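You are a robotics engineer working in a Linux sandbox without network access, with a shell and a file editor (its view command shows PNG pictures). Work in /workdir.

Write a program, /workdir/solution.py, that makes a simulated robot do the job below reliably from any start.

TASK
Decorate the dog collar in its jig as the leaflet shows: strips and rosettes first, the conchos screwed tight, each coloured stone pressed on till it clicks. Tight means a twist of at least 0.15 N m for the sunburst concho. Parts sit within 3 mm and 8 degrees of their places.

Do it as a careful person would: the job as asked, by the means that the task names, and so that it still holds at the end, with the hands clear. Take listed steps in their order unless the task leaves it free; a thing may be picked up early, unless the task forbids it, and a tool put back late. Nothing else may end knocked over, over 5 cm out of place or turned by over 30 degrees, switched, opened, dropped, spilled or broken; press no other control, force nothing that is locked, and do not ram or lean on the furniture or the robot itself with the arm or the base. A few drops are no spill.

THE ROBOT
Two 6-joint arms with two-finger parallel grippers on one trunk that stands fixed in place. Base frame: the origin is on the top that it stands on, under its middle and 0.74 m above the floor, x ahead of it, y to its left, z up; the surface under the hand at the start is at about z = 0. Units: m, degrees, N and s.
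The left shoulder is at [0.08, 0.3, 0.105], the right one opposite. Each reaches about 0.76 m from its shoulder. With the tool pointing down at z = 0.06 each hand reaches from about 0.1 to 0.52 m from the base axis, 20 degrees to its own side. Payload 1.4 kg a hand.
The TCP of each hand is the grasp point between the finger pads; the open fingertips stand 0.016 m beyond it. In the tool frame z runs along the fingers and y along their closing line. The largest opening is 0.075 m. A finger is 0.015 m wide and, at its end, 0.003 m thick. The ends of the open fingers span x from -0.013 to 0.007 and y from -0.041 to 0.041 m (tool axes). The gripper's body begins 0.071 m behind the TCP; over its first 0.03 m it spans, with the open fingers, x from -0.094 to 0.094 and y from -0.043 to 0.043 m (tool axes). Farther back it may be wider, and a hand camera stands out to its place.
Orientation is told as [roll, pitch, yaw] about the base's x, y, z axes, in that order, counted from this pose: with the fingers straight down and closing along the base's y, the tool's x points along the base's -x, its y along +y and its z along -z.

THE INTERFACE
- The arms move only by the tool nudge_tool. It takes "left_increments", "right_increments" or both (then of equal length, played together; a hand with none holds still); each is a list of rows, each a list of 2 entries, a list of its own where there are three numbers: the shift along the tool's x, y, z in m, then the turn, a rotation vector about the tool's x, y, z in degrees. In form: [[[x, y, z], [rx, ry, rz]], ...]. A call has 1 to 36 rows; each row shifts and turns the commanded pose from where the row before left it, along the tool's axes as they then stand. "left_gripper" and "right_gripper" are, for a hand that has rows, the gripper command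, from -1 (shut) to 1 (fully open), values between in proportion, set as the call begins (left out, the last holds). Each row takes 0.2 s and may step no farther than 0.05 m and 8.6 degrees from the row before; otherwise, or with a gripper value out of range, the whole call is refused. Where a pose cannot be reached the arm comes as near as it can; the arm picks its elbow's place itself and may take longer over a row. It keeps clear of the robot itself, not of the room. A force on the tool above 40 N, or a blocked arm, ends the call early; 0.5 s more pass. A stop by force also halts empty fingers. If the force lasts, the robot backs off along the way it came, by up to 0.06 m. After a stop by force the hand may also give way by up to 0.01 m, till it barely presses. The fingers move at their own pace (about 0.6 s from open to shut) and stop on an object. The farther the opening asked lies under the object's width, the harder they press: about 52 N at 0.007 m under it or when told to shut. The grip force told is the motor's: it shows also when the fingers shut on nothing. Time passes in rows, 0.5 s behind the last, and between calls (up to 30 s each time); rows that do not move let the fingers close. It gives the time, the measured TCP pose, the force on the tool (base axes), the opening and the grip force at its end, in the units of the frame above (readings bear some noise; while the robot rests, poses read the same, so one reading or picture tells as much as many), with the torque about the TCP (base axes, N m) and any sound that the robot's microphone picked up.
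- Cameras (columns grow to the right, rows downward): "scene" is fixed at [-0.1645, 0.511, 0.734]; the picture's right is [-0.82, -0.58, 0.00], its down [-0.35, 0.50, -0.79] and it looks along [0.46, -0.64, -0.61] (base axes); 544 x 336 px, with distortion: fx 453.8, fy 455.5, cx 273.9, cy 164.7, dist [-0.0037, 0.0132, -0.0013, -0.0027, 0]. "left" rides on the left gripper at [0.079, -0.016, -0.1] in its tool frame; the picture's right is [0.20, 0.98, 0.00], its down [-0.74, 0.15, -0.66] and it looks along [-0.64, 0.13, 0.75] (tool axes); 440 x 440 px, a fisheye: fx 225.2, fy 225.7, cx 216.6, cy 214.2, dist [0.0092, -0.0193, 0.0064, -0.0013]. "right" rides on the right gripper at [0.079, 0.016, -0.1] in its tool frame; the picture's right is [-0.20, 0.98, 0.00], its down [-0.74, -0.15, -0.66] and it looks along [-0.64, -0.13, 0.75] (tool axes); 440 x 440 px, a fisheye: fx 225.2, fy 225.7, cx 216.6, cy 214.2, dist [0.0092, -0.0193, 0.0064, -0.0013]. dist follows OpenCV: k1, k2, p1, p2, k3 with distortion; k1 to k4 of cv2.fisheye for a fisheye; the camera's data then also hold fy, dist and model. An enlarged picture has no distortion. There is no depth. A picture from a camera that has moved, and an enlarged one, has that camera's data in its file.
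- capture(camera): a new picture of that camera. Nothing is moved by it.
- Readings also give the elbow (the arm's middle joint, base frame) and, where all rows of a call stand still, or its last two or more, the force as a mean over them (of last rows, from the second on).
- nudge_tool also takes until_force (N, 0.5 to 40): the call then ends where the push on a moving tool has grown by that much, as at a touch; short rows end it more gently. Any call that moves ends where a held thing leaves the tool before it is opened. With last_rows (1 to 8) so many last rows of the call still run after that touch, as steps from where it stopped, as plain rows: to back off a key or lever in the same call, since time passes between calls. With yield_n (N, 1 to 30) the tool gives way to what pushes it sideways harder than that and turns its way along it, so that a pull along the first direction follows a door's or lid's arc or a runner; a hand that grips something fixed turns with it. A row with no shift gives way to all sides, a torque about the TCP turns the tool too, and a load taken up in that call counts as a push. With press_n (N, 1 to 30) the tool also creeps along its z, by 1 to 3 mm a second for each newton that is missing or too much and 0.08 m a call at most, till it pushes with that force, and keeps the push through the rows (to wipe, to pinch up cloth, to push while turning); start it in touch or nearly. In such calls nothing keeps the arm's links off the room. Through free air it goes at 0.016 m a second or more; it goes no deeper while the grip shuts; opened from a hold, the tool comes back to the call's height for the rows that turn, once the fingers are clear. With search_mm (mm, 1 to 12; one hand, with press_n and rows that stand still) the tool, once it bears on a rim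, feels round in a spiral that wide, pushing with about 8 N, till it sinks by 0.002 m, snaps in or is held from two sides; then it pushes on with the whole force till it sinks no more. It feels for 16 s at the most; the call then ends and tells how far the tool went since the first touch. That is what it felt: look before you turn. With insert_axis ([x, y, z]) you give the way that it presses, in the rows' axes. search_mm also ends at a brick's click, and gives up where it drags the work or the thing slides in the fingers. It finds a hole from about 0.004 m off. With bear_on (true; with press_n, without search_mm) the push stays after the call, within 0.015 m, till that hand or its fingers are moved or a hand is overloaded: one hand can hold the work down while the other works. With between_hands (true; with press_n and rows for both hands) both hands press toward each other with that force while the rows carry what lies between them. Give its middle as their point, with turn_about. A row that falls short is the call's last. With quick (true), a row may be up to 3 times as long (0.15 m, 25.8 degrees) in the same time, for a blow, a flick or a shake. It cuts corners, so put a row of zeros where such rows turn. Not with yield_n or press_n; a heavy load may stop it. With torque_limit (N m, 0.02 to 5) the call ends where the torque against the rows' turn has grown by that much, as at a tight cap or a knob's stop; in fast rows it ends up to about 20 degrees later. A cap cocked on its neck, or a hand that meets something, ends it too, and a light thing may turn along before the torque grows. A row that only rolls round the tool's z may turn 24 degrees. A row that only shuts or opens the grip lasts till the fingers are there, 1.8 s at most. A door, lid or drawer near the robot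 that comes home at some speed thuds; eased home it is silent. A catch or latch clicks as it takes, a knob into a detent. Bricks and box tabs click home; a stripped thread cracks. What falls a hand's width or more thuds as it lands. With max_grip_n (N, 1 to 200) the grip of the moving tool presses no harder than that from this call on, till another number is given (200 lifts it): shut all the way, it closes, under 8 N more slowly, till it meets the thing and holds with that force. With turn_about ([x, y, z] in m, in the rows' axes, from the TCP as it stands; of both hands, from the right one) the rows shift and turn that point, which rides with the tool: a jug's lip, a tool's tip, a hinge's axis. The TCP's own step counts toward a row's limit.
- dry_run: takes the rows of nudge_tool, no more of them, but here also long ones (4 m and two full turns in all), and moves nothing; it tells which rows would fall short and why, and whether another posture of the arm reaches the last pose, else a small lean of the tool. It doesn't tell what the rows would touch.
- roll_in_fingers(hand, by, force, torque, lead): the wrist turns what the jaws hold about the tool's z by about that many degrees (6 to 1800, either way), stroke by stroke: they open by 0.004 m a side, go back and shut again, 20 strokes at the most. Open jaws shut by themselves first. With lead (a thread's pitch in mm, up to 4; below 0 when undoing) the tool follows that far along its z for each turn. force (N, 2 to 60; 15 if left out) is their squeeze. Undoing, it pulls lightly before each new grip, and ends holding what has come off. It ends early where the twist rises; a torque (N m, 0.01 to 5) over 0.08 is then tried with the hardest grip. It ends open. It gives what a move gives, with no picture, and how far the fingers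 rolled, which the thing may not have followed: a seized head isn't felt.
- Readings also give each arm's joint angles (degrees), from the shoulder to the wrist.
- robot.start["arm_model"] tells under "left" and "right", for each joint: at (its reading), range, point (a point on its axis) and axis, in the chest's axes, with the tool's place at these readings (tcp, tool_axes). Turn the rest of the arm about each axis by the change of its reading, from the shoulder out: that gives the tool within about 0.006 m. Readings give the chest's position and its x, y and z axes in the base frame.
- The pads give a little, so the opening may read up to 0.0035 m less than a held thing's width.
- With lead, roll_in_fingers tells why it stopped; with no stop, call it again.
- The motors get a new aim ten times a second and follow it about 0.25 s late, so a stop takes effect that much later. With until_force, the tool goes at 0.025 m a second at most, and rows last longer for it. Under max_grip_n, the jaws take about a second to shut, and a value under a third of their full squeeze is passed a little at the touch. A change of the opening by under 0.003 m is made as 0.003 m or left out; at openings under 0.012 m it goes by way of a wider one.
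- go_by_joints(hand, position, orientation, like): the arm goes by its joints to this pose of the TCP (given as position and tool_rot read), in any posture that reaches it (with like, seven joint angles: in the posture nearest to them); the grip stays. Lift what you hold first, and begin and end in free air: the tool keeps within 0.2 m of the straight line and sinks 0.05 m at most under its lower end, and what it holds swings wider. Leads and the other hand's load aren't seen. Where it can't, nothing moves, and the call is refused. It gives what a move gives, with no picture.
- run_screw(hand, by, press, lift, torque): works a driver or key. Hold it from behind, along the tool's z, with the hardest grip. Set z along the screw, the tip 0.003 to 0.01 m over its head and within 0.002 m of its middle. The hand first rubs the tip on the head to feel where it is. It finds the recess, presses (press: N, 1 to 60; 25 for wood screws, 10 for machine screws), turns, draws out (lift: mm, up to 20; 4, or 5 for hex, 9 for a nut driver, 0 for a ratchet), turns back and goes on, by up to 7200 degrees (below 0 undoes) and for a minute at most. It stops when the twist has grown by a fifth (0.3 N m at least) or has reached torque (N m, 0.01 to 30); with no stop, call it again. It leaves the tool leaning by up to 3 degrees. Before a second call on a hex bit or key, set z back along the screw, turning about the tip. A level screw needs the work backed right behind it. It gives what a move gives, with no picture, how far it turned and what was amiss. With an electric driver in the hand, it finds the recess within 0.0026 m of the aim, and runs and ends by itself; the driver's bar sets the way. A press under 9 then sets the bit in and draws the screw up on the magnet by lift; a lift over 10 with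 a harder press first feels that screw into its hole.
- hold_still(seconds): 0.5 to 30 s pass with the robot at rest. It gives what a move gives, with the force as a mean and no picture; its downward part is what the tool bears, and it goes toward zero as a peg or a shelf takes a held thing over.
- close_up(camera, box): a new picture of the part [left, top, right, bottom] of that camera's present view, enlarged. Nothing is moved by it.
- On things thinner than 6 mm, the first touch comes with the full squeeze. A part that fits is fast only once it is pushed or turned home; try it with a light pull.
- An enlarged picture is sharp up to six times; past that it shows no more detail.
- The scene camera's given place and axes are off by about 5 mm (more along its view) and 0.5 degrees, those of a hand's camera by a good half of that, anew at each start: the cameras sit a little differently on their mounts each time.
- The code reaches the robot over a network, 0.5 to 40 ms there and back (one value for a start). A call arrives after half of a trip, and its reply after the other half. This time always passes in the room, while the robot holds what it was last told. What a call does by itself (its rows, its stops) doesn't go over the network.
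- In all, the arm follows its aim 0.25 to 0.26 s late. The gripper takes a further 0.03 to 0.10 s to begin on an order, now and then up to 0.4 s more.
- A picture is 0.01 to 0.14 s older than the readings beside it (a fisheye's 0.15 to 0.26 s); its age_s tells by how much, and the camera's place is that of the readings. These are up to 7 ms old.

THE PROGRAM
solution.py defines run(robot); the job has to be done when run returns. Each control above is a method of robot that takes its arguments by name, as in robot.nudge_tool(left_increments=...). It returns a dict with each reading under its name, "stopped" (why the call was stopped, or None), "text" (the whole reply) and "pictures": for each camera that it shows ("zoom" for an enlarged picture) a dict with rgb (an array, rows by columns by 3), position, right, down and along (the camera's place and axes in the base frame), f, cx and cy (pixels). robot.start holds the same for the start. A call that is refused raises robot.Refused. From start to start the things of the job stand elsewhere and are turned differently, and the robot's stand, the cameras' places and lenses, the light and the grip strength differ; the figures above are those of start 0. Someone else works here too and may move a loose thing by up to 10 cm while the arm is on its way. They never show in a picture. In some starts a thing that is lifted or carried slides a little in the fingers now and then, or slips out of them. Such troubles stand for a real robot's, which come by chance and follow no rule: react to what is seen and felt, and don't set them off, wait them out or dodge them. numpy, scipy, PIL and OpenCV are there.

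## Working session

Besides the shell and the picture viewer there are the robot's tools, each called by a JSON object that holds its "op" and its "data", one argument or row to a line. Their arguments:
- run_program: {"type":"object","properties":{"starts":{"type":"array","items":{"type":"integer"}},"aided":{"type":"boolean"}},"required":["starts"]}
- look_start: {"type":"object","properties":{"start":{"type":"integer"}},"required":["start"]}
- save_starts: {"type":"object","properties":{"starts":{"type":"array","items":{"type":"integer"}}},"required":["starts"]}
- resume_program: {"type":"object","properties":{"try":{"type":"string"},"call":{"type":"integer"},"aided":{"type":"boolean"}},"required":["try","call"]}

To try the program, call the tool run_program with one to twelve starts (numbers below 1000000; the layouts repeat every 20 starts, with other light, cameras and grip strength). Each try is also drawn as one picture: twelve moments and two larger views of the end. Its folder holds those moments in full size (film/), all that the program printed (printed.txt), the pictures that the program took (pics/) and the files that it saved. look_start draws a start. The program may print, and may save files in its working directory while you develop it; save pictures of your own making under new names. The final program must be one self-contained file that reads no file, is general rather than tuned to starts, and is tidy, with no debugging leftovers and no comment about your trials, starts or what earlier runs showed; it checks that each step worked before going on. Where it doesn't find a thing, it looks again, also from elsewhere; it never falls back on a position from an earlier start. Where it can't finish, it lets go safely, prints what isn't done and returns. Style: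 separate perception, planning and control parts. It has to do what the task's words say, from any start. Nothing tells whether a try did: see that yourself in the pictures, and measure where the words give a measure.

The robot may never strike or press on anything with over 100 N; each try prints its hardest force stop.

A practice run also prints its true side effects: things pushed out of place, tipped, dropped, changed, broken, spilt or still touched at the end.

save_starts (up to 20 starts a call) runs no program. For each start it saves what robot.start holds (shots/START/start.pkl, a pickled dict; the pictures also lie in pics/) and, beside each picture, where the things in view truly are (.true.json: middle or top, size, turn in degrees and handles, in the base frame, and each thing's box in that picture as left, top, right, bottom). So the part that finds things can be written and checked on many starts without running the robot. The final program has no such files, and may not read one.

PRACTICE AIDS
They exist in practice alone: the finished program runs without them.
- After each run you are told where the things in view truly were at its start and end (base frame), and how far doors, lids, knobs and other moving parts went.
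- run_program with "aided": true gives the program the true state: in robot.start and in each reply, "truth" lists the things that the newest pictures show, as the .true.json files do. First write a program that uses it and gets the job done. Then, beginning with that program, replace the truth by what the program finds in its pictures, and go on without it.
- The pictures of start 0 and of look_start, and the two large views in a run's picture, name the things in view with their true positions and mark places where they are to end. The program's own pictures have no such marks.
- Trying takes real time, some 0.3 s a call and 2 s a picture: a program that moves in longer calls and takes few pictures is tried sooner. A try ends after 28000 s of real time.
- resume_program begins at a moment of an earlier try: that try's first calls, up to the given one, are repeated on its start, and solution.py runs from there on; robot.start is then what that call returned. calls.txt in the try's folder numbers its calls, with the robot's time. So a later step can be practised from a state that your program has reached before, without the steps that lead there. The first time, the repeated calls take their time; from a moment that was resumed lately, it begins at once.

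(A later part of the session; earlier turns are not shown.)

```bash
cd /workdir && cat src/b_shapes.py
```

```text
# ======================================================================================
# The shapes of the things
# ======================================================================================

# Weights of red, green and blue whose sum falls where one leaves a thing of that colour.
BRIGHT = np.array([0.3, 0.4, 0.3])
DARK = np.array([-0.6, -0.3, -0.1])
WOOD = np.array([0.6, 0.4, 0.0])
BRASS = np.array([0.3, 0.1, -1.1])
GOLD = np.array([0.7, 0.45, -1.0])
TINTS = {"red": np.array([0.5, -1.0, 0.5]), "blue": np.array([-0.6, 0.0, 0.6]),
         "teal": np.array([-0.8, 0.4, 0.4]), "white": np.array([0.0, 0.0, 1.0]),
         "silver": np.array([0.0, 0.0, 1.0]), "black": DARK}

STITCH = 4.01 * MM

# The colours of the things in a usual light.
PALETTE = {"table": (86, 62, 43), "board": (139, 99, 57), "leather": (97, 46, 25),
           "white": (188, 179, 160), "silver": (135, 128, 119), "black": (29, 26, 24),
           "red": (146, 41, 33), "blue": (51, 82, 136), "teal": (39, 133, 141),
           "brass": (104, 65, 20)}


class Edges:
    """Points on edges, each with the edge's direction, its outer side and its colour."""

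    def __init__(self, points, along, outward, colour):
        self.points = np.asarray(points, float).reshape(-1, 3)
        self.along, self.outward, self.colour = (
            np.broadcast_to(np.asarray(value, float), self.points.shape)
            for value in (along, outward, colour))

    def __len__(self):
        return len(self.points)

    def __add__(self, other):
        return Edges(*(np.vstack(pair) for pair in zip(self.columns(), other.columns())))

    def __getitem__(self, chosen):
        return Edges(*(column[chosen] for column in self.columns()))

    def columns(self):
        return self.points, self.along, self.outward, self.colour

    def moved(self, frame):
        turn = frame[:3, :3].T
        return Edges(apply(frame, self.points), self.along @ turn, self.outward @ turn,
                     self.colour)

    def facing(self, eye, normals):
        return ((eye - self.points) * normals).sum(1) > 0

    @staticmethod
    def join(parts):
        return Edges(*(np.vstack(column) for column in zip(*(p.columns() for p in parts))))

    @staticmethod
    def line(start, end, outward, colour, count, spare=0.08):
        start, end = np.asarray(start, float), np.asarray(end, float)
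        shares = np.linspace(spare, 1 - spare, count)[:, None]
        return Edges(start + shares * (end - start), unit(end - start), outward, colour)

    @staticmethod
    def polygon(corners, colour, spacing, inward=False):
        """The sides of a level polygon whose corners run anticlockwise."""
        sides = []
        for start, end in zip(corners, np.roll(corners, -1, axis=0)):
            length = np.linalg.norm(end - start)
            outward = np.cross(unit(end - start), -UP if inward else UP)
            sides.append(Edges.line(start, end, outward, colour, int(length / spacing) + 1,
                                    min(0.25, 0.6 * spacing / length)))
        return Edges.join(sides)

    @staticmethod
    def ring(radius, height, colour, count, inward=False):
        radial = circle(1.0, 0.0, count)
        return Edges(circle(radius, height, count), np.cross(UP, radial),
                     -radial if inward else radial, colour)

    @staticmethod
    def seams(x, ys, z, width, length, colour):
        """Two rows of stitches along y; the width and length are half those of a stitch."""
        outward = circle(1.0, 0.0, 4)
        stitch = Edges(outward * [width, length, 0], np.cross(UP, outward), outward, colour)
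        return Edges.join([stitch.moved(pose([side * x, y, z])) for side in (-1, 1) for y in ys])

    @staticmethod
    def flanks(radius, bottom, top, eye, colour, count):
        """The two lines along which an upright cylinder turns away from the eye."""
        heading = np.arctan2(eye[1], eye[0])
        aside = np.arccos(min(1.0, radius / np.hypot(eye[0], eye[1])))
        radials = [np.array([np.cos(a), np.sin(a), 0]) for a in (heading - aside, heading + aside)]
        return Edges.join([Edges.line(radius * radial + bottom * UP, radius * radial + top * UP,
                                      radial, colour, count, 0.15) for radial in radials])


def rectangle(xs, ys, z):
    return np.array([[xs[0], ys[0], z], [xs[1], ys[0], z], [xs[1], ys[1], z], [xs[0], ys[1], z]])


def within(points, box, grown=0.0):
    xs, ys = box[:2]
    return ((points[..., 0] > xs[0] - grown) & (points[..., 0] < xs[1] + grown)
            & (points[..., 1] > ys[0] - grown) & (points[..., 1] < ys[1] + grown))


class Gripper:
    """The hand in the tool's frame. A finger's corners are told from its pad outward."""

    TIP = 16 * MM
    FULL_OPENING = 75 * MM
    PAD_NEAR, PAD_FAR, PAD_SLANT, NAIL, OUTER, KINK, SHANK = np.array([
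        [5.5, 0, 16], [-5.0, 0, 16.2], [-20.1, 0, -0.4], [5.5, 1.47, 16.24],
        [5.83, 3.2, 15], [6.0, 7.4, -9.7], [6.14, 13.0, -24.2]]) * MM
    END = np.array([[6, 0, 16.2], [6, 3, 16.2], [-5, 0, 16.2], [-5, 3, 16.2], [6, 0, -10],
                    [6, 7.4, -10], [-29, 0, -10], [-29, 6, -10]]) * MM
    ROOT = np.array([[6, 0, -10], [6, 7.4, -10], [-29, 0, -10], [-29, 6, -10], [8, 0, -57],
                     [8, 28, -55], [-90, 0, -57], [-90, 28, -57]]) * MM
    BODY = Hull([[x, y, z] for x in (-0.094, 0.02) for y in (-0.06, 0.06) for z in (-0.062, -0.25)])
    PALM = np.array(list(product((-94, 20), (-43, 43), (-71, -101)))) * MM
    CAMERA = np.array(list(product((60, 94), (-38, 38), (-75, -125)))) * MM
    WRIST = np.array([-44, 0, -165]) * MM

    @classmethod
    @lru_cache(maxsize=64)
    def skin(cls, opening):
        """Points on the hand's surface, closest together at the fingertips."""
        def lines(corners, count):
            return np.vstack([np.linspace(*ends, count) for ends in combinations(corners, 2)])

        def sides(corners, count):
            return np.linspace(lines(corners[:4], 3), lines(corners[4:], 3), count).reshape(-1, 3)

        finger = np.vstack([lines(cls.END[:4], 6), sides(cls.END, 10), sides(cls.ROOT, 12)])
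        finger = np.unique(finger.round(5), axis=0) + [0, opening / 2, 0]
        return np.vstack([finger, finger * [1, -1, 1], lines(cls.CAMERA, 4),
                          level_grid((-0.094, 0.025), (-0.043, 0.045), 10.5 * MM, -0.071).reshape(-1, 3)])

    @classmethod
    @lru_cache(maxsize=64)
    def fingers(cls, opening):
        return [Hull((corners + [0, opening / 2, 0]) * [1, side, 1])
                for corners in (cls.END, cls.ROOT) for side in (-1, 1)]

    @classmethod
    def edges(cls, opening, eye):
        parts = []
        for side in (-1, 1):
            lines = [(cls.OUTER, cls.KINK, [0, 1, 0], 12), (cls.KINK, cls.SHANK, [0, 1, 0], 8),
                     (cls.NAIL - [0, 0.3 * MM, 0], cls.NAIL + [0, 0.3 * MM, 0], UP, 5)]
            if side * eye[1] < opening / 2 - 3 * MM:
                lines += [(cls.PAD_NEAR, cls.PAD_FAR, [0, -1, 0], 8),
                          (cls.PAD_FAR, cls.PAD_SLANT, [0, -1, 0], 12)]
            mirror, out = np.array([1, side, 1]), np.array([0, opening / 2, 0])
            parts += [Edges.line((start + out) * mirror, (end + out) * mirror, outward * mirror,
                                 DARK, count, 0.12) for start, end, outward, count in lines]
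        return Edges.join(parts)


def prism_outline(top, bottom, eye):
    """The outline of a prism from the edges of its top and bottom faces."""
    wall_shows = top.facing(eye, top.outward)
    if eye[2] < bottom.points[0, 2]:
        wall_shows = ~wall_shows
    return top[~wall_shows] + bottom[wall_shows]


class Bench:
    """The jig and the board beside it: their spans in x and y, and their tops."""

    JIG = ((-0.0341, 0.0341), (-0.2833, 0.2577), 0.0166)
    TROUGH = ((-0.020, 0.020), (-0.2713, 0.2457), 0.0166)
    BOARD = ((0.0601, 0.1699), (-0.255, 0.2344), 0.008)
    BUCKLE = ((-0.020, 0.020), (0.185, 0.2457), 0.021)
    PEGS = {(0.085, -0.215): "red", (0.085, 0.075): "teal", (0.085, 0.195): "teal"}
    RESTS = [((0.131, 0.159), (y - 0.004, y + 0.004), 0.016) for y in (-0.215, -0.155, 0.135, 0.195)]

    def __init__(self):
        self.jig = Edges.polygon(rectangle(*self.JIG), BRIGHT, 4 * MM)
        self.foot = Edges.polygon(rectangle(*self.JIG[:2], 0.0), BRIGHT, 4 * MM)
        self.trough = Edges.polygon(rectangle(*self.TROUGH), BRIGHT, 4 * MM, inward=True)
        self.board = Edges.polygon(rectangle(*self.BOARD), WOOD, 4 * MM)
        (xs, ys, top), (inner_xs, inner_ys, _) = self.JIG, self.TROUGH
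        boxes = [self.BOARD, *self.RESTS, (inner_xs, inner_ys, Collar.TOP)]
        boxes += [(span, ys, top) for span in zip(xs, inner_xs)]
        boxes += [(xs, span, top) for span in zip(ys, inner_ys)]
        peg = Hull(np.vstack([circle(7 * MM, z, 12) for z in (-0.02, 16 * MM)]))
        peg_pin = Hull(np.vstack([circle(2 * MM, z, 8) for z in (0, 21.5 * MM)]))
        pegs = [pose([x, y, 0]) for x, y in self.PEGS]
        self.floors = [Hull.box(*box) for box in boxes] + [peg.moved(at) for at in pegs]
        self.spikes = [peg_pin.moved(at) for at in pegs] + [Hull.box(*self.BUCKLE)]

    def edges(self, eye):
        towards = eye - self.jig.points
        wall = (towards * self.jig.outward).sum(1) / towards[:, 2]
        return (self.jig[(wall < 0) | (wall > 0.35)] + self.foot[wall > 0.35] + self.board
                + self.trough[~self.trough.facing(eye, self.trough.outward)])

    @classmethod
    def height(cls, points, grown=0.0):
        return np.select([within(points, cls.JIG, grown), within(points, cls.BOARD, grown)],
                         [cls.JIG[2], cls.BOARD[2]], 0.0)

    @classmethod
    def paint(cls, points):
        """The rough colours of the bench seen from above, with the rosettes on their pegs."""
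        places = [np.linalg.norm(points[..., :2] - peg, axis=-1) < 0.017 for peg in cls.PEGS]
        places += [within(points, box) for box in (cls.TROUGH, cls.JIG, cls.BOARD)]
        colours = [PALETTE[name] for name in (*cls.PEGS.values(), "leather", "white", "board")]
        return np.select([place[..., None] for place in places], np.array(colours),
                         np.array(PALETTE["table"])).astype(np.float32)


class Pin:
    """A pin or post on the collar; above its neck it is chamfered."""

    def __init__(self, y, radius, neck, top, colour):
        self.y, self.radius, self.neck, self.top, self.colour = y, radius, neck, top, colour
        self.solid = Hull(np.vstack([circle(radius, z, 8) for z in (0, top)]) + [0, y, 0])

    def edges(self, eye):
        eye = eye - [0, self.y, 0]
        foot, neck = (Edges.ring(self.radius, z, self.colour, 16) for z in (Collar.TOP, self.neck))
        nearness = foot.outward @ unit(eye * [1, 1, 0])
        edges = (Edges.flanks(self.radius, Collar.TOP, self.neck, eye, self.colour, 6)
                 + foot[nearness > 0.3] + neck[(nearness < -0.1) & (nearness > -0.8)])
        return edges.moved(pose([0, self.y, 0]))


class Collar:
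    """The strap in the jig, with its pins, posts and two rows of stitches."""

    TOP = 14.3 * MM
    PIN = (1.96 * MM, 20.0 * MM, 22.2 * MM, np.array([-0.25, 1.0, -1.0]))
    POST = (2.54 * MM, 20.95 * MM, 22.8 * MM, TINTS["silver"])
    PINS = (-0.160, -0.128, -0.096, 0.096, 0.128, 0.160)
    POSTS = (-0.054, 0.0, 0.054)

    def __init__(self):
        self.pins = ([Pin(y, *self.PIN) for y in self.PINS]
                     + [Pin(y, *self.POST) for y in self.POSTS])
        self.stitches = Edges.seams(16.47 * MM, 1.55 * MM + STITCH * np.arange(-52, 45), 14.35 * MM,
                                    0.39 * MM, 1.49 * MM, np.array([-0.3, 0.6, 0.6]))

    def pin_edges(self, eye):
        return Edges.join([pin.edges(eye) for pin in self.pins])


class Dome:
    """The cap of an upright spheroid, from the height of its foot to that of its top."""

    def __init__(self, radius, centre, foot, top, tint):
        self.centre, self.semi_axes = centre * UP, np.array([radius, radius, top - centre])
        self.foot = Edges.ring(radius * np.sqrt(1 - ((foot - centre) / (top - centre)) ** 2), foot, tint, 48)
        rings = [circle(np.cos(angle), np.sin(angle), 16) for angle in np.linspace(0, 1.4, 5)]
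        self.solid = Hull(np.vstack(rings) * self.semi_axes + self.centre)

    def showing(self, edges, eye, least=0.0):
        """Those of the edges on the dome whose slope faces the eye."""
        normals = unit((edges.points - self.centre) / self.semi_axes ** 2)
        return edges[(normals * unit(eye - edges.points)).sum(1) > least]

    def outline(self, eye):
        scaled, tint = (eye - self.centre) / self.semi_axes, self.foot.colour[0]
        near = 1 / np.linalg.norm(scaled)
        rim = Edges.ring(np.sqrt(1 - near ** 2), near, tint, 48).moved(pose(axes=turn_onto(UP, scaled)))
        rim = Edges(self.centre + rim.points * self.semi_axes, rim.along * self.semi_axes,
                    unit(rim.outward / self.semi_axes), tint)
        return rim[rim.points[:, 2] > self.foot.points[0, 2]]


class Stone:
    """A brass cup with a coloured dome.

    Every part's frame has z up from its underside. RADIUS is half the width that the
    fingers grip, WAIST the height of the middle of that wall and SPAN half the length.
    PLAY is its room on the pin, YAW its turn there, and period the turn after which it
    looks the same.
    """

    name = "stone"
    COLOURS = ("red", "blue", "white")
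    RADIUS, BEZEL, SHOULDER, HEIGHT = 8 * MM, 7.15 * MM, 7.78 * MM, 12.15 * MM
    DOME, DOME_CENTRE, HOLE = 6.89 * MM, 7.72 * MM, 2.4 * MM
    WAIST, SPAN, PLAY, YAW, period = 3.6 * MM, RADIUS, 0.4 * MM, 0.0, 0.0

    def __init__(self, colour):
        self.colour = colour
        self.dome = Dome(self.DOME, self.DOME_CENTRE, self.SHOULDER, self.HEIGHT, TINTS[colour])
        self.cup = Hull(np.vstack([circle(self.RADIUS, z, 24) for z in (0, self.BEZEL)]))
        self.solid = Hull(np.vstack([self.cup.corners, self.dome.solid.corners]))

    def edges(self, eye, up=UP):
        tint, chamfer = (BRASS, 0.0) if eye[2] > 0 else (GOLD, 0.5 * MM)
        bezel, base = (Edges.ring(self.RADIUS, z, tint, 40) for z in (self.BEZEL, chamfer))
        wall = bezel.facing(eye, bezel.outward)
        cup = Edges.flanks(self.RADIUS, 0.0, self.BEZEL, eye, tint, 5)
        if eye[2] > 0:
            cup += base[wall] + bezel[~wall] + Edges(bezel.points, bezel.along, -UP, WOOD)[wall]
        else:
            cup += base + bezel[wall] + Edges.ring(self.HOLE, 0.0, BRIGHT, 16, inward=True)
        dome = self.dome.outline(eye) + self.dome.showing(self.dome.foot, eye)
        return (dome[~self.cup.hides(eye, dome.points, -0.1 * MM)]
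                + cup[~self.dome.solid.hides(eye, cup.points, 0.3 * MM * (eye[2] > 0))])

    outline = edges


class Concho:
    """A silver disc with a fluted wall and twelve dark rays on its shallow dome."""

    name = "concho"
    RADIUS, SHOULDER, HEIGHT, HOLE = 13.5 * MM, 7.6 * MM, 11 * MM, 2.85 * MM
    # Radius and height along its section, from the middle of its back to the dome.
    PROFILE = np.array([[0, 0], [12.9, 0], [13.5, 0.6], [13.5, 7.6], [12.6, 8.3], [9, 9.9]]) * MM
    RAY = (2.69 * MM, 8.23 * MM, 11.81 * MM, 0.83 * MM)
    RAY_HEIGHTS = (11.13 * MM, 10.12 * MM, 8.47 * MM)
    WAIST, SPAN, PLAY, YAW, period = 3.8 * MM, RADIUS, 0.2 * MM, 0.0, np.pi / 6

    def __init__(self, colour="silver"):
        self.colour = colour
        self.body = Hull(np.vstack([circle(self.RADIUS, z, 24) for z in (0, self.SHOULDER)]))
        self.solid = Hull(np.vstack([self.body.corners, circle(4 * MM, self.HEIGHT, 8)]))
        self.dome = Dome(12.6 * MM, 7.3 * MM, 8.3 * MM, 11.2 * MM, TINTS[colour])
        (inner, middle, outer, width), heights = self.RAY, self.RAY_HEIGHTS
        ray = Edges.join([Edges.line([end, 0.15 * side * width, z], [middle, side * width, heights[1]],
                                     [0, side, 0], DARK, 2, 0.3)
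                          for end, z in ((inner, heights[0]), (outer, heights[2]))
                          for side in (-1, 1)])
        self.rays = Edges.join([ray.moved(pose(axes=rotation(k * self.period * UP)))
                                for k in range(12)])

    def outline(self, eye):
        return Edges.ring(self.RADIUS, self.SHOULDER * (eye[2] > 0), TINTS["silver"], 72)

    @staticmethod
    def shines(points, normals, eye, up):
        """Whether a mirror at each of the points shows the eye the sky."""
        sight = unit(eye - points)
        cosines = (normals * sight).sum(1)
        return (cosines > 0.05) & ((2 * cosines[:, None] * normals - sight) @ up > 0.05)

    def lit_wall(self, eye, up):
        wall = circle(self.RADIUS, self.WAIST, 96)
        return wall[self.shines(wall, unit(wall * [1, 1, 0]), eye, up)]

    def edges(self, eye, up):
        """Being a mirror, it stands out only where one face shines and the next doesn't."""
        if unit(eye - self.WAIST * UP)[2] > 0.55 and up[2] > 0.7:
            return self.outline(eye) + self.rays
        hole = Edges.ring(self.HOLE, 0.0, TINTS["silver"], 16, inward=True)
        edges = [self.dome.showing(self.rays, eye, 0.3), hole[self.shines(hole.points, -UP, eye, up)]]
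        slopes = unit(np.diff(self.PROFILE, axis=0))
        for corner, before, after in zip(self.PROFILE[1:], slopes, slopes[1:]):
            rim = Edges.ring(*corner, TINTS["silver"], 96)
            first, second = (self.shines(rim.points, z * rim.outward - r * UP, eye, up)
                             for r, z in (before, after))
            edges += [Edges(rim.points, rim.along, r * rim.outward + z * UP, rim.colour)[ends]
                      for (r, z), ends in ((before, first & ~second), (-after, second & ~first))]
        return Edges.join(edges)


class Rosette:
    """A leather disc with sixteen scallops."""

    name = "rosette"
    RADIUS, SCALLOP, HEIGHT, HOLE = 18.27 * MM, 1.55 * MM, 3 * MM, 2.95 * MM
    WAIST, SPAN, PLAY, YAW, period = 1.5 * MM, RADIUS, 0.5 * MM, np.pi / 16, np.pi / 8

    def __init__(self, colour):
        self.colour = colour
        self.solid = Hull(np.vstack([circle(self.RADIUS, z, 16) for z in (0, self.HEIGHT)]))
        angles = (np.arange(16)[:, None] + np.linspace(-0.34, 0.34, 5)).ravel() * self.period
        points, ahead = self.border(angles), self.border(angles + 1e-4)
        along = unit(ahead - points)
        self.bottom = Edges(points, along, np.cross(along, UP), TINTS[colour])
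        self.top = self.bottom.moved(pose(self.HEIGHT * UP))

    def border(self, angles):
        radii = self.RADIUS - self.SCALLOP * (1 - np.abs(np.cos(8 * angles)))
        return np.c_[radii * np.cos(angles), radii * np.sin(angles), 0 * angles]

    def edges(self, eye, up):
        hole = Edges.ring(self.HOLE, self.HEIGHT * (eye[2] > 0), TINTS[self.colour], 16, True)
        edges = prism_outline(self.top, self.bottom, eye)
        clear = np.abs((unit(eye * [1, 1, 0]) * unit(edges.points * [1, 1, 0])).sum(1)) > 0.35
        return edges[clear | (np.abs(edges.points[:, 2] - self.HEIGHT * (eye[2] > 0)) < 1e-6)] + hole


class Strip:
    """A black leather strip along y with pointed ends and three holes."""

    name = "strip"
    RADIUS, SIDE, POINT, HEIGHT = 12.86 * MM, 40.8 * MM, 49.15 * MM, 3 * MM
    HOLE, PITCH = 2.96 * MM, 32 * MM
    WAIST, SPAN, PLAY, YAW, period = 1.5 * MM, POINT, 1 * MM, 0.0, np.pi

    def __init__(self, colour="black"):
        self.colour = colour
        half = np.array([[self.RADIUS, -self.SIDE, 0], [self.RADIUS, self.SIDE, 0],
                         [0, self.POINT, 0]])
        self.bottom = Edges.polygon(np.vstack([half, -half]), DARK, 2 * MM)
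        self.top = self.bottom.moved(pose(self.HEIGHT * UP))
        self.solid = Hull(np.vstack([half, -half, half + self.HEIGHT * UP, self.HEIGHT * UP - half]))
        self.holes = [Edges.join([Edges.ring(self.HOLE, z, DARK, 10, True).moved(pose([0, y, 0]))
                                  for y in (-self.PITCH, 0, self.PITCH)]) for z in (self.HEIGHT, 0)]
        self.stitches = Edges.seams(10.8 * MM, STITCH * np.arange(-9.5, 10), self.HEIGHT,
                                    0.39 * MM, 1.49 * MM, 2 * BRIGHT)

    def outline(self, eye):
        return prism_outline(self.top, self.bottom, eye)

    def edges(self, eye, up):
        holes = prism_outline(*self.holes, eye)
        across = np.abs((unit((eye - holes.points) * [1, 1, 0]) * holes.outward).sum(1))
        return self.outline(eye) + holes[across > 0.6] + self.stitches


@dataclass(eq=False)
class Seat:
    """The place of one part on the collar: over the pin at y, with its underside at height."""

    shape: object
    y: float
    height: float
    base: object = None

    @property
    def frame(self):
        """The seated part's pose on the collar."""
        return pose([0, self.y, self.height], rotation(self.shape.YAW * UP))

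    @property
    def entry(self):
        """The height of the top of the pin or post."""
        return (Collar.POST if self.y in Collar.POSTS else Collar.PIN)[2]

    @property
    def threaded(self):
        """The height at which the part comes to rest on its pin before it is fastened."""
        return self.height + {"concho": 2.8 * MM, "stone": 1.3 * MM}.get(self.shape.name, 0.0)

    def takes(self, shape):
        return (shape.name, shape.colour) == (self.shape.name, self.shape.colour)

    def __str__(self):
        return f"the {self.shape.colour} {self.shape.name} {self.y / MM:+.0f} mm from the middle"


def leaflet_steps():
    """The seats in the leaflet's order: strips, rosettes, conchos, then the stones."""
    upper = Collar.TOP + 2.8 * MM
    strips = {side: Seat(Strip(), side * 0.128, Collar.TOP) for side in (1, -1)}
    rosettes = [Seat(Rosette(colour), y, Collar.TOP)
                for y, colour in zip(Collar.POSTS[::-1], ("teal", "red", "teal"))]
    conchos = [Seat(Concho(), rosette.y, upper, rosette) for rosette in rosettes]
    stones = [Seat(Stone(colour), y, upper, strips[np.sign(y)]) for y, colour
              in zip(Collar.PINS[::-1], ("blue", "red", "white", "white", "red", "blue"))]
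    return [*strips.values(), *rosettes, *conchos, *stones]
```

```bash
cd /workdir && cat src/c_picture.py; cat dev/trace.py; cat dev/sub.py
```

```text
# ======================================================================================
# Perception
# ======================================================================================

class Picture:
    """One picture and its lens. Points are given in the camera's frame."""

    def __init__(self, data):
        self.rgb = np.asarray(data["rgb"], np.float32)
        self.focal = np.array([data["f"], data.get("fy") or data["f"]])
        self.centre = np.array([data["cx"], data["cy"]])
        self.size = np.array(self.rgb.shape[1::-1])
        self.fisheye = data.get("model") == "fisheye"
        self.distortion = data.get("dist")
        self.stated_pose = pose(data["position"],
                                squared([data["right"], data["down"], data["along"]]))

    def bend(self, angles):
        k, square = self.distortion, angles ** 2
        return angles * (1 + square * (k[0] + square * (k[1] + square * (k[2] + square * k[3]))))

    def project(self, points):
        plane, depth = points[..., :2], points[..., 2:]
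        if self.fisheye:
            radius = np.maximum(np.linalg.norm(plane, axis=-1, keepdims=True), 1e-12)
            return self.centre + self.focal * plane / radius * self.bend(
                np.minimum(np.arctan2(radius, depth), 1.4))
        plane = plane / np.maximum(depth, 1e-3)
        if self.distortion is not None:
            k1, k2, p1, p2, k3 = self.distortion
            square = np.minimum((plane ** 2).sum(-1, keepdims=True), 1.0)
            plane = (plane * (1 + square * (k1 + square * (k2 + square * k3)))
                     + 2 * plane * (plane @ [[p2], [p1]]) + square * [p2, p1])
        return self.centre + self.focal * plane

    def shows(self, pixels, border=3.0):
        inside = ((pixels > border) & (pixels < self.size - 1 - border)).all(-1)
        if self.fisheye:
            inside &= np.linalg.norm((pixels - self.centre) / self.focal, axis=-1) < 1.0
        return inside

    def sample(self, pixels, image=None):
        pixels = np.asarray(pixels, np.float32)
        grid = pixels.reshape(len(pixels), -1, 2)
        values = cv2.remap(self.rgb if image is None else image, grid, None, cv2.INTER_LINEAR,
                           borderMode=cv2.BORDER_REPLICATE)
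        return values.reshape(pixels.shape[:-1] + (-1,))

    def find_edges(self, pixels, normals, colours, reach):
        """Seeks along each normal for a fall of its colour: the offset and the steepness."""
        step, rim = 0.5, 6
        offsets = step * np.arange(-np.ceil(reach / step) - rim, np.ceil(reach / step) + rim + 1)
        lines = pixels[:, None] + offsets[:, None] * normals[:, None]
        aside = normals[:, None, ::-1] * [1.2, -1.2]
        profile = sum(self.sample(lines + side * aside) for side in (-1, 0, 1)) / 3
        fall = -gaussian_filter1d((profile * colours[:, None]).sum(-1), max(1.6, reach / 5),
                                  axis=1, order=1)[:, rim - 1:1 - rim] / step
        offsets = offsets[rim:-rim]
        before, here, after = fall[:, :-2], fall[:, 1:-1], fall[:, 2:]
        peaks = np.where((here >= before) & (here > after), np.maximum(here, 0), 0)
        best = (np.sqrt(peaks) * np.exp(-0.5 * (offsets / reach) ** 2)).argmax(1)
        at = np.arange(len(best)), best
        curvature = np.minimum(before[at] - 2 * here[at] + after[at], -1e-6)
        fine = np.clip(0.5 * (before[at] - after[at]) / curvature, -1, 1)
        return offsets[best] + step * fine, peaks[at]


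@dataclass
class Look:
    """Pictures from one place of a camera, the widest first, and what hides things there."""

    pictures: list
    camera: np.ndarray
    blockers: list = field(default_factory=list)
    up: np.ndarray = field(default_factory=UP.copy)
    fit: object = None

    @property
    def eye(self):
        return self.camera[:3, 3]

    def local(self, points):
        return (points - self.eye) @ self.camera[:3, :3]

    def hidden(self, points, margin=0.5 * MM):
        """Whether a blocker, a solid with its pose in the camera's frame, hides each point."""
        local, hidden = self.local(points), np.zeros(len(points), bool)
        for solid, frame in self.blockers:
            into = inverse(frame)
            hidden |= solid.hides(into[:3, 3], apply(into, local), margin)
        return hidden

    def features(self, points):
        """The colour features that the sharpest picture shows at these points."""
        picture = self.pictures[-1]
        return colour_features(picture.sample(picture.project(self.local(points))))

    def measure(self, edges, reach, pivot):
        """Seeks each edge in the sharpest picture that shows it.

        Gives for each edge in view how its place in the picture changes with a twist about
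        the pivot, how far off it was found (both in pixels), and the steepness there.
        """
        edges = edges[~self.hidden(edges.points, 0.5 * MM + 0.3 * reach)]
        rows = [np.empty((0, 9))]
        for picture in sorted(self.pictures, key=lambda p: -p.focal[0]):
            shown = picture.shows(picture.project(self.local(edges.points)))
            if not shown.any():
                continue
            seen, edges = edges[shown], edges[~shown]
            pixels = picture.project(self.local(seen.points))
            slopes = np.stack([picture.project(self.local(seen.points + 1e-5 * axis)) - pixels
                               for axis in np.eye(3)], -1) / 1e-5
            normals = unit(np.einsum("nij,nj->ni", slopes, seen.along))[:, ::-1] * [1, -1]
            pulls = np.einsum("ni,nij->nj", normals, slopes)
            sides = np.where((pulls * seen.outward).sum(1, keepdims=True) < 0, -1, 1)
            span = max(1.5, reach * picture.focal[0] / np.linalg.norm(pivot - self.eye))
            offsets, steepness = picture.find_edges(pixels, normals * sides, seen.colour, span)
            pulls *= sides
            rows.append(np.c_[pulls, np.cross(seen.points - pivot, pulls), offsets,
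                              steepness * max(1.0, span / 8), np.full(len(seen), span)])
        return np.vstack(rows)


@dataclass
class Fit:
    """A rigid motion that lays a shape on the pictures, and how well they bear it out."""

    motion: np.ndarray
    information: np.ndarray
    in_view: int
    matched: int

    @property
    def support(self):
        return self.matched / max(self.in_view, 1)

    @property
    def score(self):
        """The support, with less credit to a shape of which little is in view."""
        return self.matched / (self.in_view + 20)


def fit_edges(looks, edges_from, pivot, covariance, reaches):
    """Moves a shape till its edges, as edges_from(eye) gives them, meet those in the looks.

    The covariance is that of the shape's twist about the pivot beforehand; the reaches
    tell, round by round, how far from its place an edge is sought.
    """
    prior, twist = np.linalg.inv(covariance), np.zeros(6)
    for reach in reaches:
        moved = motion(twist, pivot)
        rows = np.vstack([look.measure(edges_from(apply(inverse(moved), look.eye)).moved(moved),
                                       reach, apply(moved, pivot)) for look in looks])
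        found = rows[rows[:, 7] > 1.5]
        slopes, offsets, noise = found[:, :6], found[:, 6], np.maximum(0.5, found[:, 8] / 4)
        trust = 0.3 * np.minimum(1.0, found[:, 7] / 6) / noise ** 2
        step = np.zeros(6)
        for softness in (4, 2, 1, 1, 1):
            weights = trust / (1 + ((offsets - slopes @ step) / (softness * noise)) ** 2)
            information = slopes.T @ (slopes * weights[:, None])
            step = np.linalg.solve(information + prior,
                                   slopes.T @ (weights * offsets) - prior @ twist)
        twist = twist_of(motion(step, apply(moved, pivot)) @ moved, pivot)
    matched = (np.abs(offsets - slopes @ step) < 1.6 * noise) & (found[:, 7] > 3)
    return Fit(motion(twist, pivot), information, len(rows), int(matched.sum()))


# --------------------------------------------------------------------------------------
# Finding the bench, and the cameras on it
# --------------------------------------------------------------------------------------

def colour_features(rgb):
    """Brightness and two measures of hue, all of which only shift with the light."""
    logs = np.log(np.asarray(rgb, np.float32) + 12)
    return logs @ np.array([[0.3, 1.0, 1.5], [0.4, 0.0, -3.0], [0.3, -1.0, 1.5]], np.float32)


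def find_bench(look):
    """The bench's pose in the look's frame, from a top view of the table, and its score."""
    spacing, picture = 4 * MM, look.pictures[0]
    table = level_grid((-0.1, 0.72), (-0.8, 0.8), spacing, 0.01)
    pixels = picture.project(look.local(table))
    view = colour_features(picture.sample(pixels))
    shown = picture.shows(pixels)
    view[~shown] = np.median(view[shown], axis=0)
    best = (-1.0, np.eye(4))
    for yaw in np.arange(-30, 31, 2) * DEG:
        turned = pose(axes=rotation(yaw * UP))
        corners = apply(turned, rectangle((-0.05, 0.185), (-0.3, 0.275), 0))
        spans = np.c_[corners.min(0), corners.max(0)]
        patch = level_grid(spans[0], spans[1], spacing, 0)
        on_bench = apply(inverse(turned), patch)
        model = colour_features(Bench.paint(on_bench))
        inside = within(on_bench, ((-0.05, 0.185), (-0.3, 0.275))).astype(np.float32)
        model = (model - model[inside > 0].mean(0)) * inside[..., None]
        scores = cv2.matchTemplate(view, model, cv2.TM_CCOEFF_NORMED) / np.sqrt(inside.mean())
        at = np.unravel_index(scores.argmax(), scores.shape)
        if scores[at] > best[0]:
            best = (float(scores[at]), shifted(turned, (table[at] - patch[0, 0]) * [1, 1, 0]))
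    return best[1], best[0]


def match_bench(look, pivot, covariance):
    """The motion of the bench, within the covariance, that best matches its colours."""
    picture, random = look.pictures[0], np.random.default_rng(0)
    points = random.uniform([-0.06, -0.32, 0], [0.2, 0.29, 0], (3000, 3))
    points[:, 2] = Bench.height(points)
    points = points[picture.shows(picture.project(look.local(points)), 15)
                    & ~look.hidden(points, 8 * MM)
                    & (np.linalg.norm(points - look.eye, axis=1) < 0.45)][:500]
    if len(points) < 100:
        return np.eye(4)
    model = colour_features(Bench.paint(points))
    model = unit((model - model.mean(0)).ravel())
    prior, mean, scatter = np.linalg.inv(covariance), np.zeros(6), 1.5 * covariance
    for blur, count in ((5, 1500), (4, 700), (3, 500), (2, 400), (1.5, 300), (1.2, 300), (1, 300)):
        image = colour_features(cv2.GaussianBlur(picture.rgb, (0, 0), blur))
        twists = random.multivariate_normal(mean, scatter, count)
        turns = Rotation.from_rotvec(twists[:, 3:]).as_matrix().transpose(0, 2, 1)
        places = pivot + twists[:, None, :3] + (points - pivot) @ turns
        seen = picture.sample(picture.project(look.local(places)), image)
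        scores = unit((seen - seen.mean(1, keepdims=True)).reshape(count, -1)) @ model
        scores -= 0.002 * np.einsum("ni,ij,nj->n", twists, prior, twists)
        elite = twists[np.argsort(-scores)[:25]]
        mean, scatter = elite[:10].mean(0), 1.3 * np.cov(elite.T) + 0.002 * covariance
    return motion(mean, pivot)


class ArmModel:
    """Where the tool and its camera truly are for given joint readings, learnt from looks.

    The unknowns are an offset of each joint, a shift of the arm's foot, a turn of the
    tool and the sag of shoulder and elbow. What the newest look shows beyond them is
    kept as a correction.
    """

    DOUBT = np.r_[np.array([2, 1, 1, 4, 4, 4]) * DEG, 0.015, 0.015, 0.006, np.full(3, 0.3 * DEG),
                  np.full(2, 1.5 * DEG)]
    ROUGHNESS = spread(0.7 * MM, 0.15 * DEG)

    def __init__(self, chain, base, mount):
        self.chain, self.base, self.mount = chain, base, mount
        self.values, self.covariance = np.zeros(len(self.DOUBT)), np.diag(self.DOUBT ** 2)
        self.correction = np.eye(4)
        self.sightings = []

    def levers(self, joints):
        tool, _, points = self.chain.solve(joints)
        return np.linalg.norm(tool[:2, 3] - points[1:3, :2], axis=1) - 0.25

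    def offsets(self, joints):
        return self.values[:6] + np.r_[0, self.values[12:] * self.levers(joints), 0, 0, 0]

    def plain(self, joints):
        return (shifted(self.base, self.values[6:9])
                @ self.chain.forward(joints + self.offsets(joints))
                @ pose(axes=rotation(self.values[9:12])))

    def tool(self, joints):
        return self.correction @ self.plain(joints)

    def joints_for(self, tool, near=None):
        goal = (inverse(self.correction @ shifted(self.base, self.values[6:9])) @ tool
                @ pose(axes=rotation(-self.values[9:12])))
        true = self.chain.backward(goal, None if near is None else near + self.values[:6])
        return None if true is None else true - self.offsets(true - self.values[:6])

    def jacobian(self, joints):
        """How the tool's twist in the bench frame follows the joints."""
        return np.kron(np.eye(2), self.base[:3, :3]) @ self.chain.jacobian(joints + self.values[:6])

    def sensitivity(self, joints):
        by_joints = self.jacobian(joints)
        by_turn = np.vstack([np.zeros((3, 3)), self.plain(joints)[:3, :3]])
        return np.c_[by_joints, np.eye(6, 3), by_turn, by_joints[:, 1:3] * self.levers(joints)]

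    def uncertainty(self, joints):
        slopes = self.sensitivity(joints)
        return slopes @ self.covariance @ slopes.T + self.ROUGHNESS

    def learn(self, joints, camera, information):
        """Takes in where a look found the camera, with that finding's information."""
        weight = np.linalg.inv(np.linalg.inv(information + np.linalg.inv(spread(0.05, 0.2)))
                               + self.ROUGHNESS)
        self.sightings = [old for old in self.sightings[-80:]
                          if np.abs(old[0] - joints).max() > 4 * DEG] + [(joints, camera, weight)]
        for _ in range(3 if len(self.sightings) < 8 else 1):
            normal, pull = np.diag(self.DOUBT ** -2.0), -self.values / self.DOUBT ** 2
            for posture, seen, weight in self.sightings:
                slopes = self.sensitivity(posture)
                error = difference(seen @ inverse(self.mount), self.plain(posture))
                if len(self.sightings) > 6:
                    weight = weight / (1 + error @ weight @ error / 30)
                normal, pull = normal + slopes.T @ weight @ slopes, pull + slopes.T @ weight @ error
            self.covariance = np.linalg.inv(normal)
            self.values = self.values + self.covariance @ pull
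        self.correction = camera @ inverse(self.mount) @ inverse(self.plain(joints))


def slide_bench(look, doubt):
    """The shift of the bench along its length that best matches its colours."""
    picture = look.pictures[0]
    points = level_grid((-0.032, 0.168), (-0.42, 0.4), 4 * MM, 0.0).reshape(-1, 3)
    points[:, 2] = Bench.height(points * [1, 0, 0])
    pixels = picture.project(look.local(points))
    shown = picture.shows(pixels) & ~look.hidden(points, 4 * MM)
    if shown.sum() < 200:
        return np.eye(4)
    points, seen = points[shown], colour_features(picture.sample(pixels[shown]))
    seen = unit((seen - seen.mean(0)).ravel())

    def score(shift):
        model = colour_features(Bench.paint(points - [0, shift, 0]))
        return seen @ unit((model - model.mean(0)).ravel()) - 0.001 * (shift / doubt) ** 2

    return pose([0, max(np.arange(-4 * doubt, 4 * doubt, 2 * MM), key=score), 0])


def locate_camera(look, pivot, covariance, edges_from):
    """Corrects the look's camera pose by the bench's edges; None where they don't fit."""
    def attempt(camera, reaches):
        trial = Look(look.pictures, camera, look.blockers)
        fit = fit_edges([trial], edges_from, pivot, 4 * covariance, np.array(reaches) * MM)
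        trial.camera = inverse(fit.motion) @ camera
        return fit, trial

    doubt = np.sqrt(np.linalg.eigvalsh(covariance[:3, :3]).max())
    tries = [attempt(look.camera, (4, 2, 1, 0.5, 0.3))] if doubt < 3 * MM else []
    if not tries or tries[0][0].support < 0.6:
        wider = covariance + spread(3 * MM, 0.7 * DEG)
        for start in (np.eye(4), match_bench(look, pivot, wider)):
            _, trial = attempt(inverse(start) @ look.camera, (10, 7, 4, 2, 1))
            slide = slide_bench(trial, max(doubt, 4 * MM))
            tries.append(attempt(inverse(slide) @ trial.camera, (4, 2, 1, 0.5, 0.3)))
    fit, trial = max(tries, key=lambda tried: tried[0].matched)
    # The less the finding was foreseen, the better the picture has to bear it out.
    surprise = np.linalg.norm(twist_of(trial.camera @ inverse(look.camera), pivot)[:3])
    if fit.support < (0.45 if max(doubt, surprise / 2) < 3 * MM else 0.76) or fit.matched < 60:
        return None
    look.camera = trial.camera
    return fit


def fit_mount(views, opening, mount):
    """The camera's true pose on the hand, from views of the open fingers; None if they fail."""
    fit = fit_edges([Look(pictures, mount) for pictures in views],
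                    lambda eye: Gripper.edges(opening, eye), Gripper.TIP * UP,
                    spread(3 * MM, 0.3 * DEG), np.array([7, 6, 4, 2.5, 1.5, 0.8, 0.4, 0.3]) * MM)
    return inverse(fit.motion) @ mount if fit.support > 0.5 else None

# ---- dev trace
import pickle as _pickle, time as _time, traceback as _tb
np.set_printoptions(suppress=True,linewidth=220,precision=1,floatmode='fixed')
_best_fit,_cheapest,_fit_edges,_find_held=best_fit,cheapest,fit_edges,find_held; _FITS=[]
def best_fit(*a):
    r=_best_fit(*a); identify.fit=Scene.find_on_fit=r[1]; _FITS.append(r); del _FITS[:-3]; return r
def cheapest(*a):
    r=_cheapest(*a); Planner.last_cost=r[0]; return r
def fit_edges(*a):
    r=fit_mount.fit=_fit_edges(*a); return r
def find_held(look,held):
    _FITS.clear(); r=_find_held(look,held); find_held.info=[]
    for name,(p,f) in zip(('firm','slid'),_FITS): find_held.info+=[name,f.support,twist_of(p.frame@inverse(held.frame),held.middle)]
    return r
_U=np.array([MM]*3+[DEG]*3); _LOG=open('verbose.txt','w'); _PK=open('looks.pkl','wb'); _S={'n':0,'t':0,'truth':None,'job':None}
_TIMES={}; _T0=_time.time(); Job.PASSES=9
def say(*a): _LOG.write(' '.join(map(str,(_S['n'],)+a))+'\n'); _LOG.flush()
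class _Rec:
    def __init__(s,robot): s.robot=robot; s.Refused=robot.Refused; s.start=robot.start
    def __getattr__(s,n):
        def f(**k):
            t0=_time.time()
            try: r=getattr(s.robot,n)(**k)
            except s.Refused as e: say('REFUSED',n,str(e)[:200]); raise
            _S['n']+=1; c=_TIMES.setdefault(n,[0,0,0]); c[0]+=1; c[1]+=_time.time()-t0; c[2]+=r.get('time',_S['t'])-_S['t']; _S['t']=r.get('time',_S['t'])
            if r.get('truth') is not None: _S['truth']=r['truth']
            if r.get('heard'): say('HEARD',r['heard'])
            if r.get('stopped'): say('STOPPED',r['stopped'],r['text'][:300])
            return r
        return f
def _wrap(owner,name,after):
    old=getattr(owner,name)
    def new(*a,**k):
        t=_time.time(); r=old(*a,**k); _S['dt']=_time.time()-t; after(r,*a,**k); return r
    setattr(owner,name,new)
def _d(T): return '%s %s'%(T[:3,3]/MM,np.round(Rotation.from_matrix(T[:3,:3]@TOOL_DOWN).as_euler('ZYX',degrees=True)).astype(int))
def _p(p): return p and '%s %s %s t%.0f'%(p.shape.colour,p.shape.name,p.frame[:3,3]/MM,p.tilt/DEG)
def _save(tag,h,l):
    pics=[dict(p.__dict__,rgb=cv2.imencode('.jpg',p.rgb.astype(np.uint8),[1,96])[1]) for p in l.pictures]; sc=_S['job'].scene
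    _pickle.dump(dict(n=_S['n'],tag=tag,h=h.name,q=h.joints,pics=pics,camera=l.camera,mount=h.model.mount,opening=h.opening,held=h.held and (h.held.shape.name,h.held.shape.colour,h.held.frame),truth=_S['truth'],collar=sc.collar_pose,filled=len(sc.filled)),_PK); _PK.flush()
_look=Hand.look
def _look2(h,*a):
    P=h.tool; l=_look(h,*a); say('  look',h.name[0],'FAIL' if not l.fit else '%s %.2f'%(difference(h.tool,P)/_U,l.fit.support)); _save('look',h,l); return l
Hand.look=_look2
_wrap(Hand,'enlarge',lambda l,h,*a:_save('enlarge',h,l))
def _state(tag): return lambda r,h,T,*a,**k: say(' ',tag,difference(h.tool,T)/_U,'F',np.array(h.reply[h.name+'_force']),'q',np.round((h.joints-h.aim)/DEG*100).astype(int).tolist(),np.round(h.bias/DEG*100).astype(int).tolist())
for _n in('settle','glide'): _wrap(Hand,_n,_state(_n))
_wrap(Hand,'travel',lambda r,h,*T,**k: say('  travel',h.name[0],len(T),_d(T[-1]),'err',difference(h.tool,T[-1])[:3]/MM))
_wrap(Hand,'jump',lambda r,h,T: say('  JUMP',h.name[0],difference(h.tool,T)[:3]/MM))
_wrap(Hand,'shut',lambda r,h,f: say('  shut',f,h.opening,h.reply[h.name+'_gripper_force']))
_wrap(Planner,'grasp',lambda g,P,seat,*a: say('GRASP',seat.shape.name,seat.y,g and (g.hand.name,_p(g.part),_d(g.tool),round(g.opening,4),round(float(P.last_cost),1)),'%.1fs'%_S['dt']))
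_wrap(Planner,'resting_place',lambda T,P,h,seat: say('REST',T is not None and _d(T),P.last_cost,'%.1fs'%_S['dt']))
_wrap(Scene,'discover',lambda p,s,l,kind,place,yaw: say('  discover',kind,place[:2]/MM,_p(p),'%.2f'%identify.fit.score))
_wrap(Scene,'refresh',lambda ok,s,l,p: say('  refresh',ok,_p(p)))
_wrap(Scene,'find_collar',lambda sup,s,l,y: say('  collar',twist_of(s.collar_pose,np.array([0,y,Collar.TOP]))/_U,'%.2f'%sup))
_wrap(Scene,'find_on',lambda p,s,l,seat: say('  on',seat.shape.name,p and twist_of(inverse(s.seated(seat).frame)@p.frame,np.zeros(3))/_U,'%.2f'%s.find_on_fit.support))
_wrap(Job,'check_held',lambda r,j,l: say('  held',*[x/_U if isinstance(x,np.ndarray) else round(x,2) if isinstance(x,float) else x for x in find_held.info],j.hand.held.frame[:3,3]/MM))
_wrap(Job,'sight',lambda r,j,seat: say('  PART at',(r[1]-[0,seat.y,0])/MM,'tilt %.1f'%(j.hand.carried.tilt/DEG)))
_wrap(Job,'survey',lambda r,j: say('SURVEY',len(j.scene.loose)))
_wrap(Job,'fasten',lambda r,j,seat: say('DONE',seat,'t=%.0f real=%.0f'%(_S['t'],_time.time()-_T0)))
_TW=[]
_wrap(Hand,'follow',lambda r,h,T: _TW.append(round(100*h.twist)))
def _stroke(r,j,seat,sweep,height,snug): say('  stroke h=%.1f'%(height/MM),round((sweep[0]-sweep[1])/DEG),_TW,j.hand.opening); _TW.clear()
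_wrap(Job,'stroke',_stroke)
_init=Job.__init__
def _init2(j,robot): _S['job']=j; _init(j,robot)
Job.__init__=_init2
def print(*a,_p=print):
    say('PRINT',*a)
    if 'trying again' not in str(a[0]): _p(*[str(x)[:400] for x in a])
_Trouble=Trouble.__init__
def _tr(s,*a): _Trouble(s,*a); say('TROUBLE',*a)
Trouble.__init__=_tr
_run=run
def run(robot):
    t=_time.time()
    try: _run(_Rec(robot))
    except Exception: print('CRASH',_tb.format_exc()[-250:]); say(_tb.format_exc())
    say('TIMES',{k:np.round(v).astype(int).tolist() for k,v in _TIMES.items()},'cpu',round(_time.process_time()))
    print('calls',_S['n'],'sim',_S['t'],'real %.0f'%(_time.time()-t))
def sub(path,old,new,count=1):
    path='/workdir/src/'+{'a':'a_base','b':'b_shapes','c':'c_picture','d':'d_parts','e':'e_plan','f':'f_hand','g':'g_job'}[path]+'.py' if len(path)==1 else path
    s=open(path).read(); assert old in s,(path,old[:70]); open(path,'w').write(s.replace(old,new,count))
def between(path,start,end,new):
    path='/workdir/src/'+{'a':'a_base','b':'b_shapes','c':'c_picture','d':'d_parts','e':'e_plan','f':'f_hand','g':'g_job'}[path]+'.py' if len(path)==1 else path
    s=open(path).read(); a=s.index(start); b=s.index(end,a) if end else len(s); open(path,'w').write(s[:a]+new+s[b:])
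```

```bash
cd /workdir && mkdir -p dev/old/src_027b && cp src/*.py dev/old/src_027b/ && awk 'length>100{print FILENAME":"FNR": "$0}' src/*.py
```

```text
src/b_shapes.py:139:                           level_grid((-0.094, 0.025), (-0.043, 0.045), 10.5 * MM, -0.071).reshape(-1, 3)])
src/b_shapes.py:178:     RESTS = [((0.131, 0.159), (y - 0.004, y + 0.004), 0.016) for y in (-0.215, -0.155, 0.135, 0.195)]
src/b_shapes.py:256:         self.foot = Edges.ring(radius * np.sqrt(1 - ((foot - centre) / (top - centre)) ** 2), foot, tint, 48)
src/b_shapes.py:268:         rim = Edges.ring(np.sqrt(1 - near ** 2), near, tint, 48).moved(pose(axes=turn_onto(UP, scaled)))
src/b_shapes.py:328:         ray = Edges.join([Edges.line([end, 0.15 * side * width, z], [middle, side * width, heights[1]],
src/b_shapes.py:354:         edges = [self.dome.showing(self.rays, eye, 0.3), hole[self.shines(hole.points, -UP, eye, up)]]
src/b_shapes.py:389:         return edges[clear | (np.abs(edges.points[:, 2] - self.HEIGHT * (eye[2] > 0)) < 1e-6)] + hole
src/b_shapes.py:406:         self.solid = Hull(np.vstack([half, -half, half + self.HEIGHT * UP, self.HEIGHT * UP - half]))
src/d_parts.py:35:         return apply(self.frame, np.outer(np.linspace(-1, 1, 21), [0, self.shape.SPAN - self.shape.RADIUS, 0]))
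src/d_parts.py:77:         return (x < 0.03) | (np.hypot(x, y) < 0.07) | ((x < 0.112) & (np.abs(np.abs(y) - 0.3) < 0.12))
src/d_parts.py:206:         return best_of([part], [pose([0, count * STITCH, 0]) for count in range(-4, 5)], reaches[-4:])
src/d_parts.py:218:         turns = [rotation((yaw + swing * DEG) * UP) @ rotation(tilt * DEG * axis) for swing in swings
src/d_parts.py:266:         starts = [Part(held.shape, motion(np.array([x, 0, z, 0, turn, 0]), held.middle) @ held.frame)
src/d_parts.py:436:         if kind == "stone" and within(place, Bench.JIG, 0.025) and not within(place, Bench.JIG, -5 * MM):
src/d_parts.py:449:         found, fit = best_fit(look, [part], spread(3 * MM, 5 * DEG), (4, 2.5, 1.5, 1, 0.6, 0.4, 0.3))
src/e_plan.py:105:         lacks = [(6 * MM - leaflet) / (5 * MM), (0.05 - other) / (6 * MM), (5 * MM - body) / (2 * MM)]
src/e_plan.py:117:         return max(0.0, 2 - margin / (3 * DEG)) + stretch ** 2 + self.crowding(hand, joints) + 6 * balks
src/e_plan.py:132:         return 8 * any(solid.distance(shut).min() < 0 < solid.distance(wide).min() for solid in solids)
src/e_plan.py:150:         return [solid for solid in self.scene.solids(**which) if solid.distance(point[None])[0] < 0.15]
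src/e_plan.py:203:             yield 0.8 * rank + abs(offset) / (2.5 * MM) + abs(along) / (25 * MM) + narrow + 2 * again, grasp
src/e_plan.py:331:             taking = min(self.reach_cost(taker, shifted(pose(axes=rotation(yaw * UP)) @ inverse(usual), spot),
src/e_plan.py:338:                 cost = self.touch_cost(shifted(tool, 1 * MM * UP), (2 * held.shape.RADIUS + self.SPARE,),
src/e_plan.py:345:         options = [(crowded(spot) + 3 * np.linalg.norm(spot - hand.tool[:3, 3]) + abs(spot[1] - seat.y),
src/f_hand.py:130:         strengths = np.r_[np.full(len(postures), 1.7), np.repeat(np.linspace(1.7, 0.6, swings), 2), 0, 0]
src/f_hand.py:147:         """Creeps over to the pose, then up or down to it; a thing that is met can guide the hand."""
src/f_hand.py:151:             postures += self.chain.ramp(postures[-1], self.joints_for(goal) + self.bias, 0.6 * MM, 1 * DEG)
src/f_hand.py:174:         self.play([*self.chain.ramp(self.aim, postures[1], turn=8 * DEG), *postures[2:], postures[-1]])
src/g_job.py:79:                     view[:2, 3] - self.hand.tool[:2, 3]) + (hand is not self.hand) for hand, view in views])))
src/g_job.py:119:         tool = grasp.tool if part.shape.name == "strip" else shifted(before @ inverse(grasp.grip), moved)
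src/g_job.py:136:             Look(look.pictures, hand.model.mount, hand.blockers(), UP @ hand.tool[:3, :3]), hand.held)
src/g_job.py:225:         yaw, twist, firm = np.mean(sweep) + wrapped(self.held_yaw(seat) - np.mean(sweep)), 0.0, False
src/g_job.py:233:             hand.follow([self.planner.holding(grip, seat, turn, height - 0.7 * MM) for turn in turns])
src/g_job.py:248:                      for turn in np.linspace(yaw, sweep[0], int(abs(yaw - sweep[0]) / (7 * DEG)) + 3)])
src/g_job.py:340:             view = self.planner.reachable(self.hand, pose(above + [0.02, aside, 0], self.hand.tool[:3, :3]))
```

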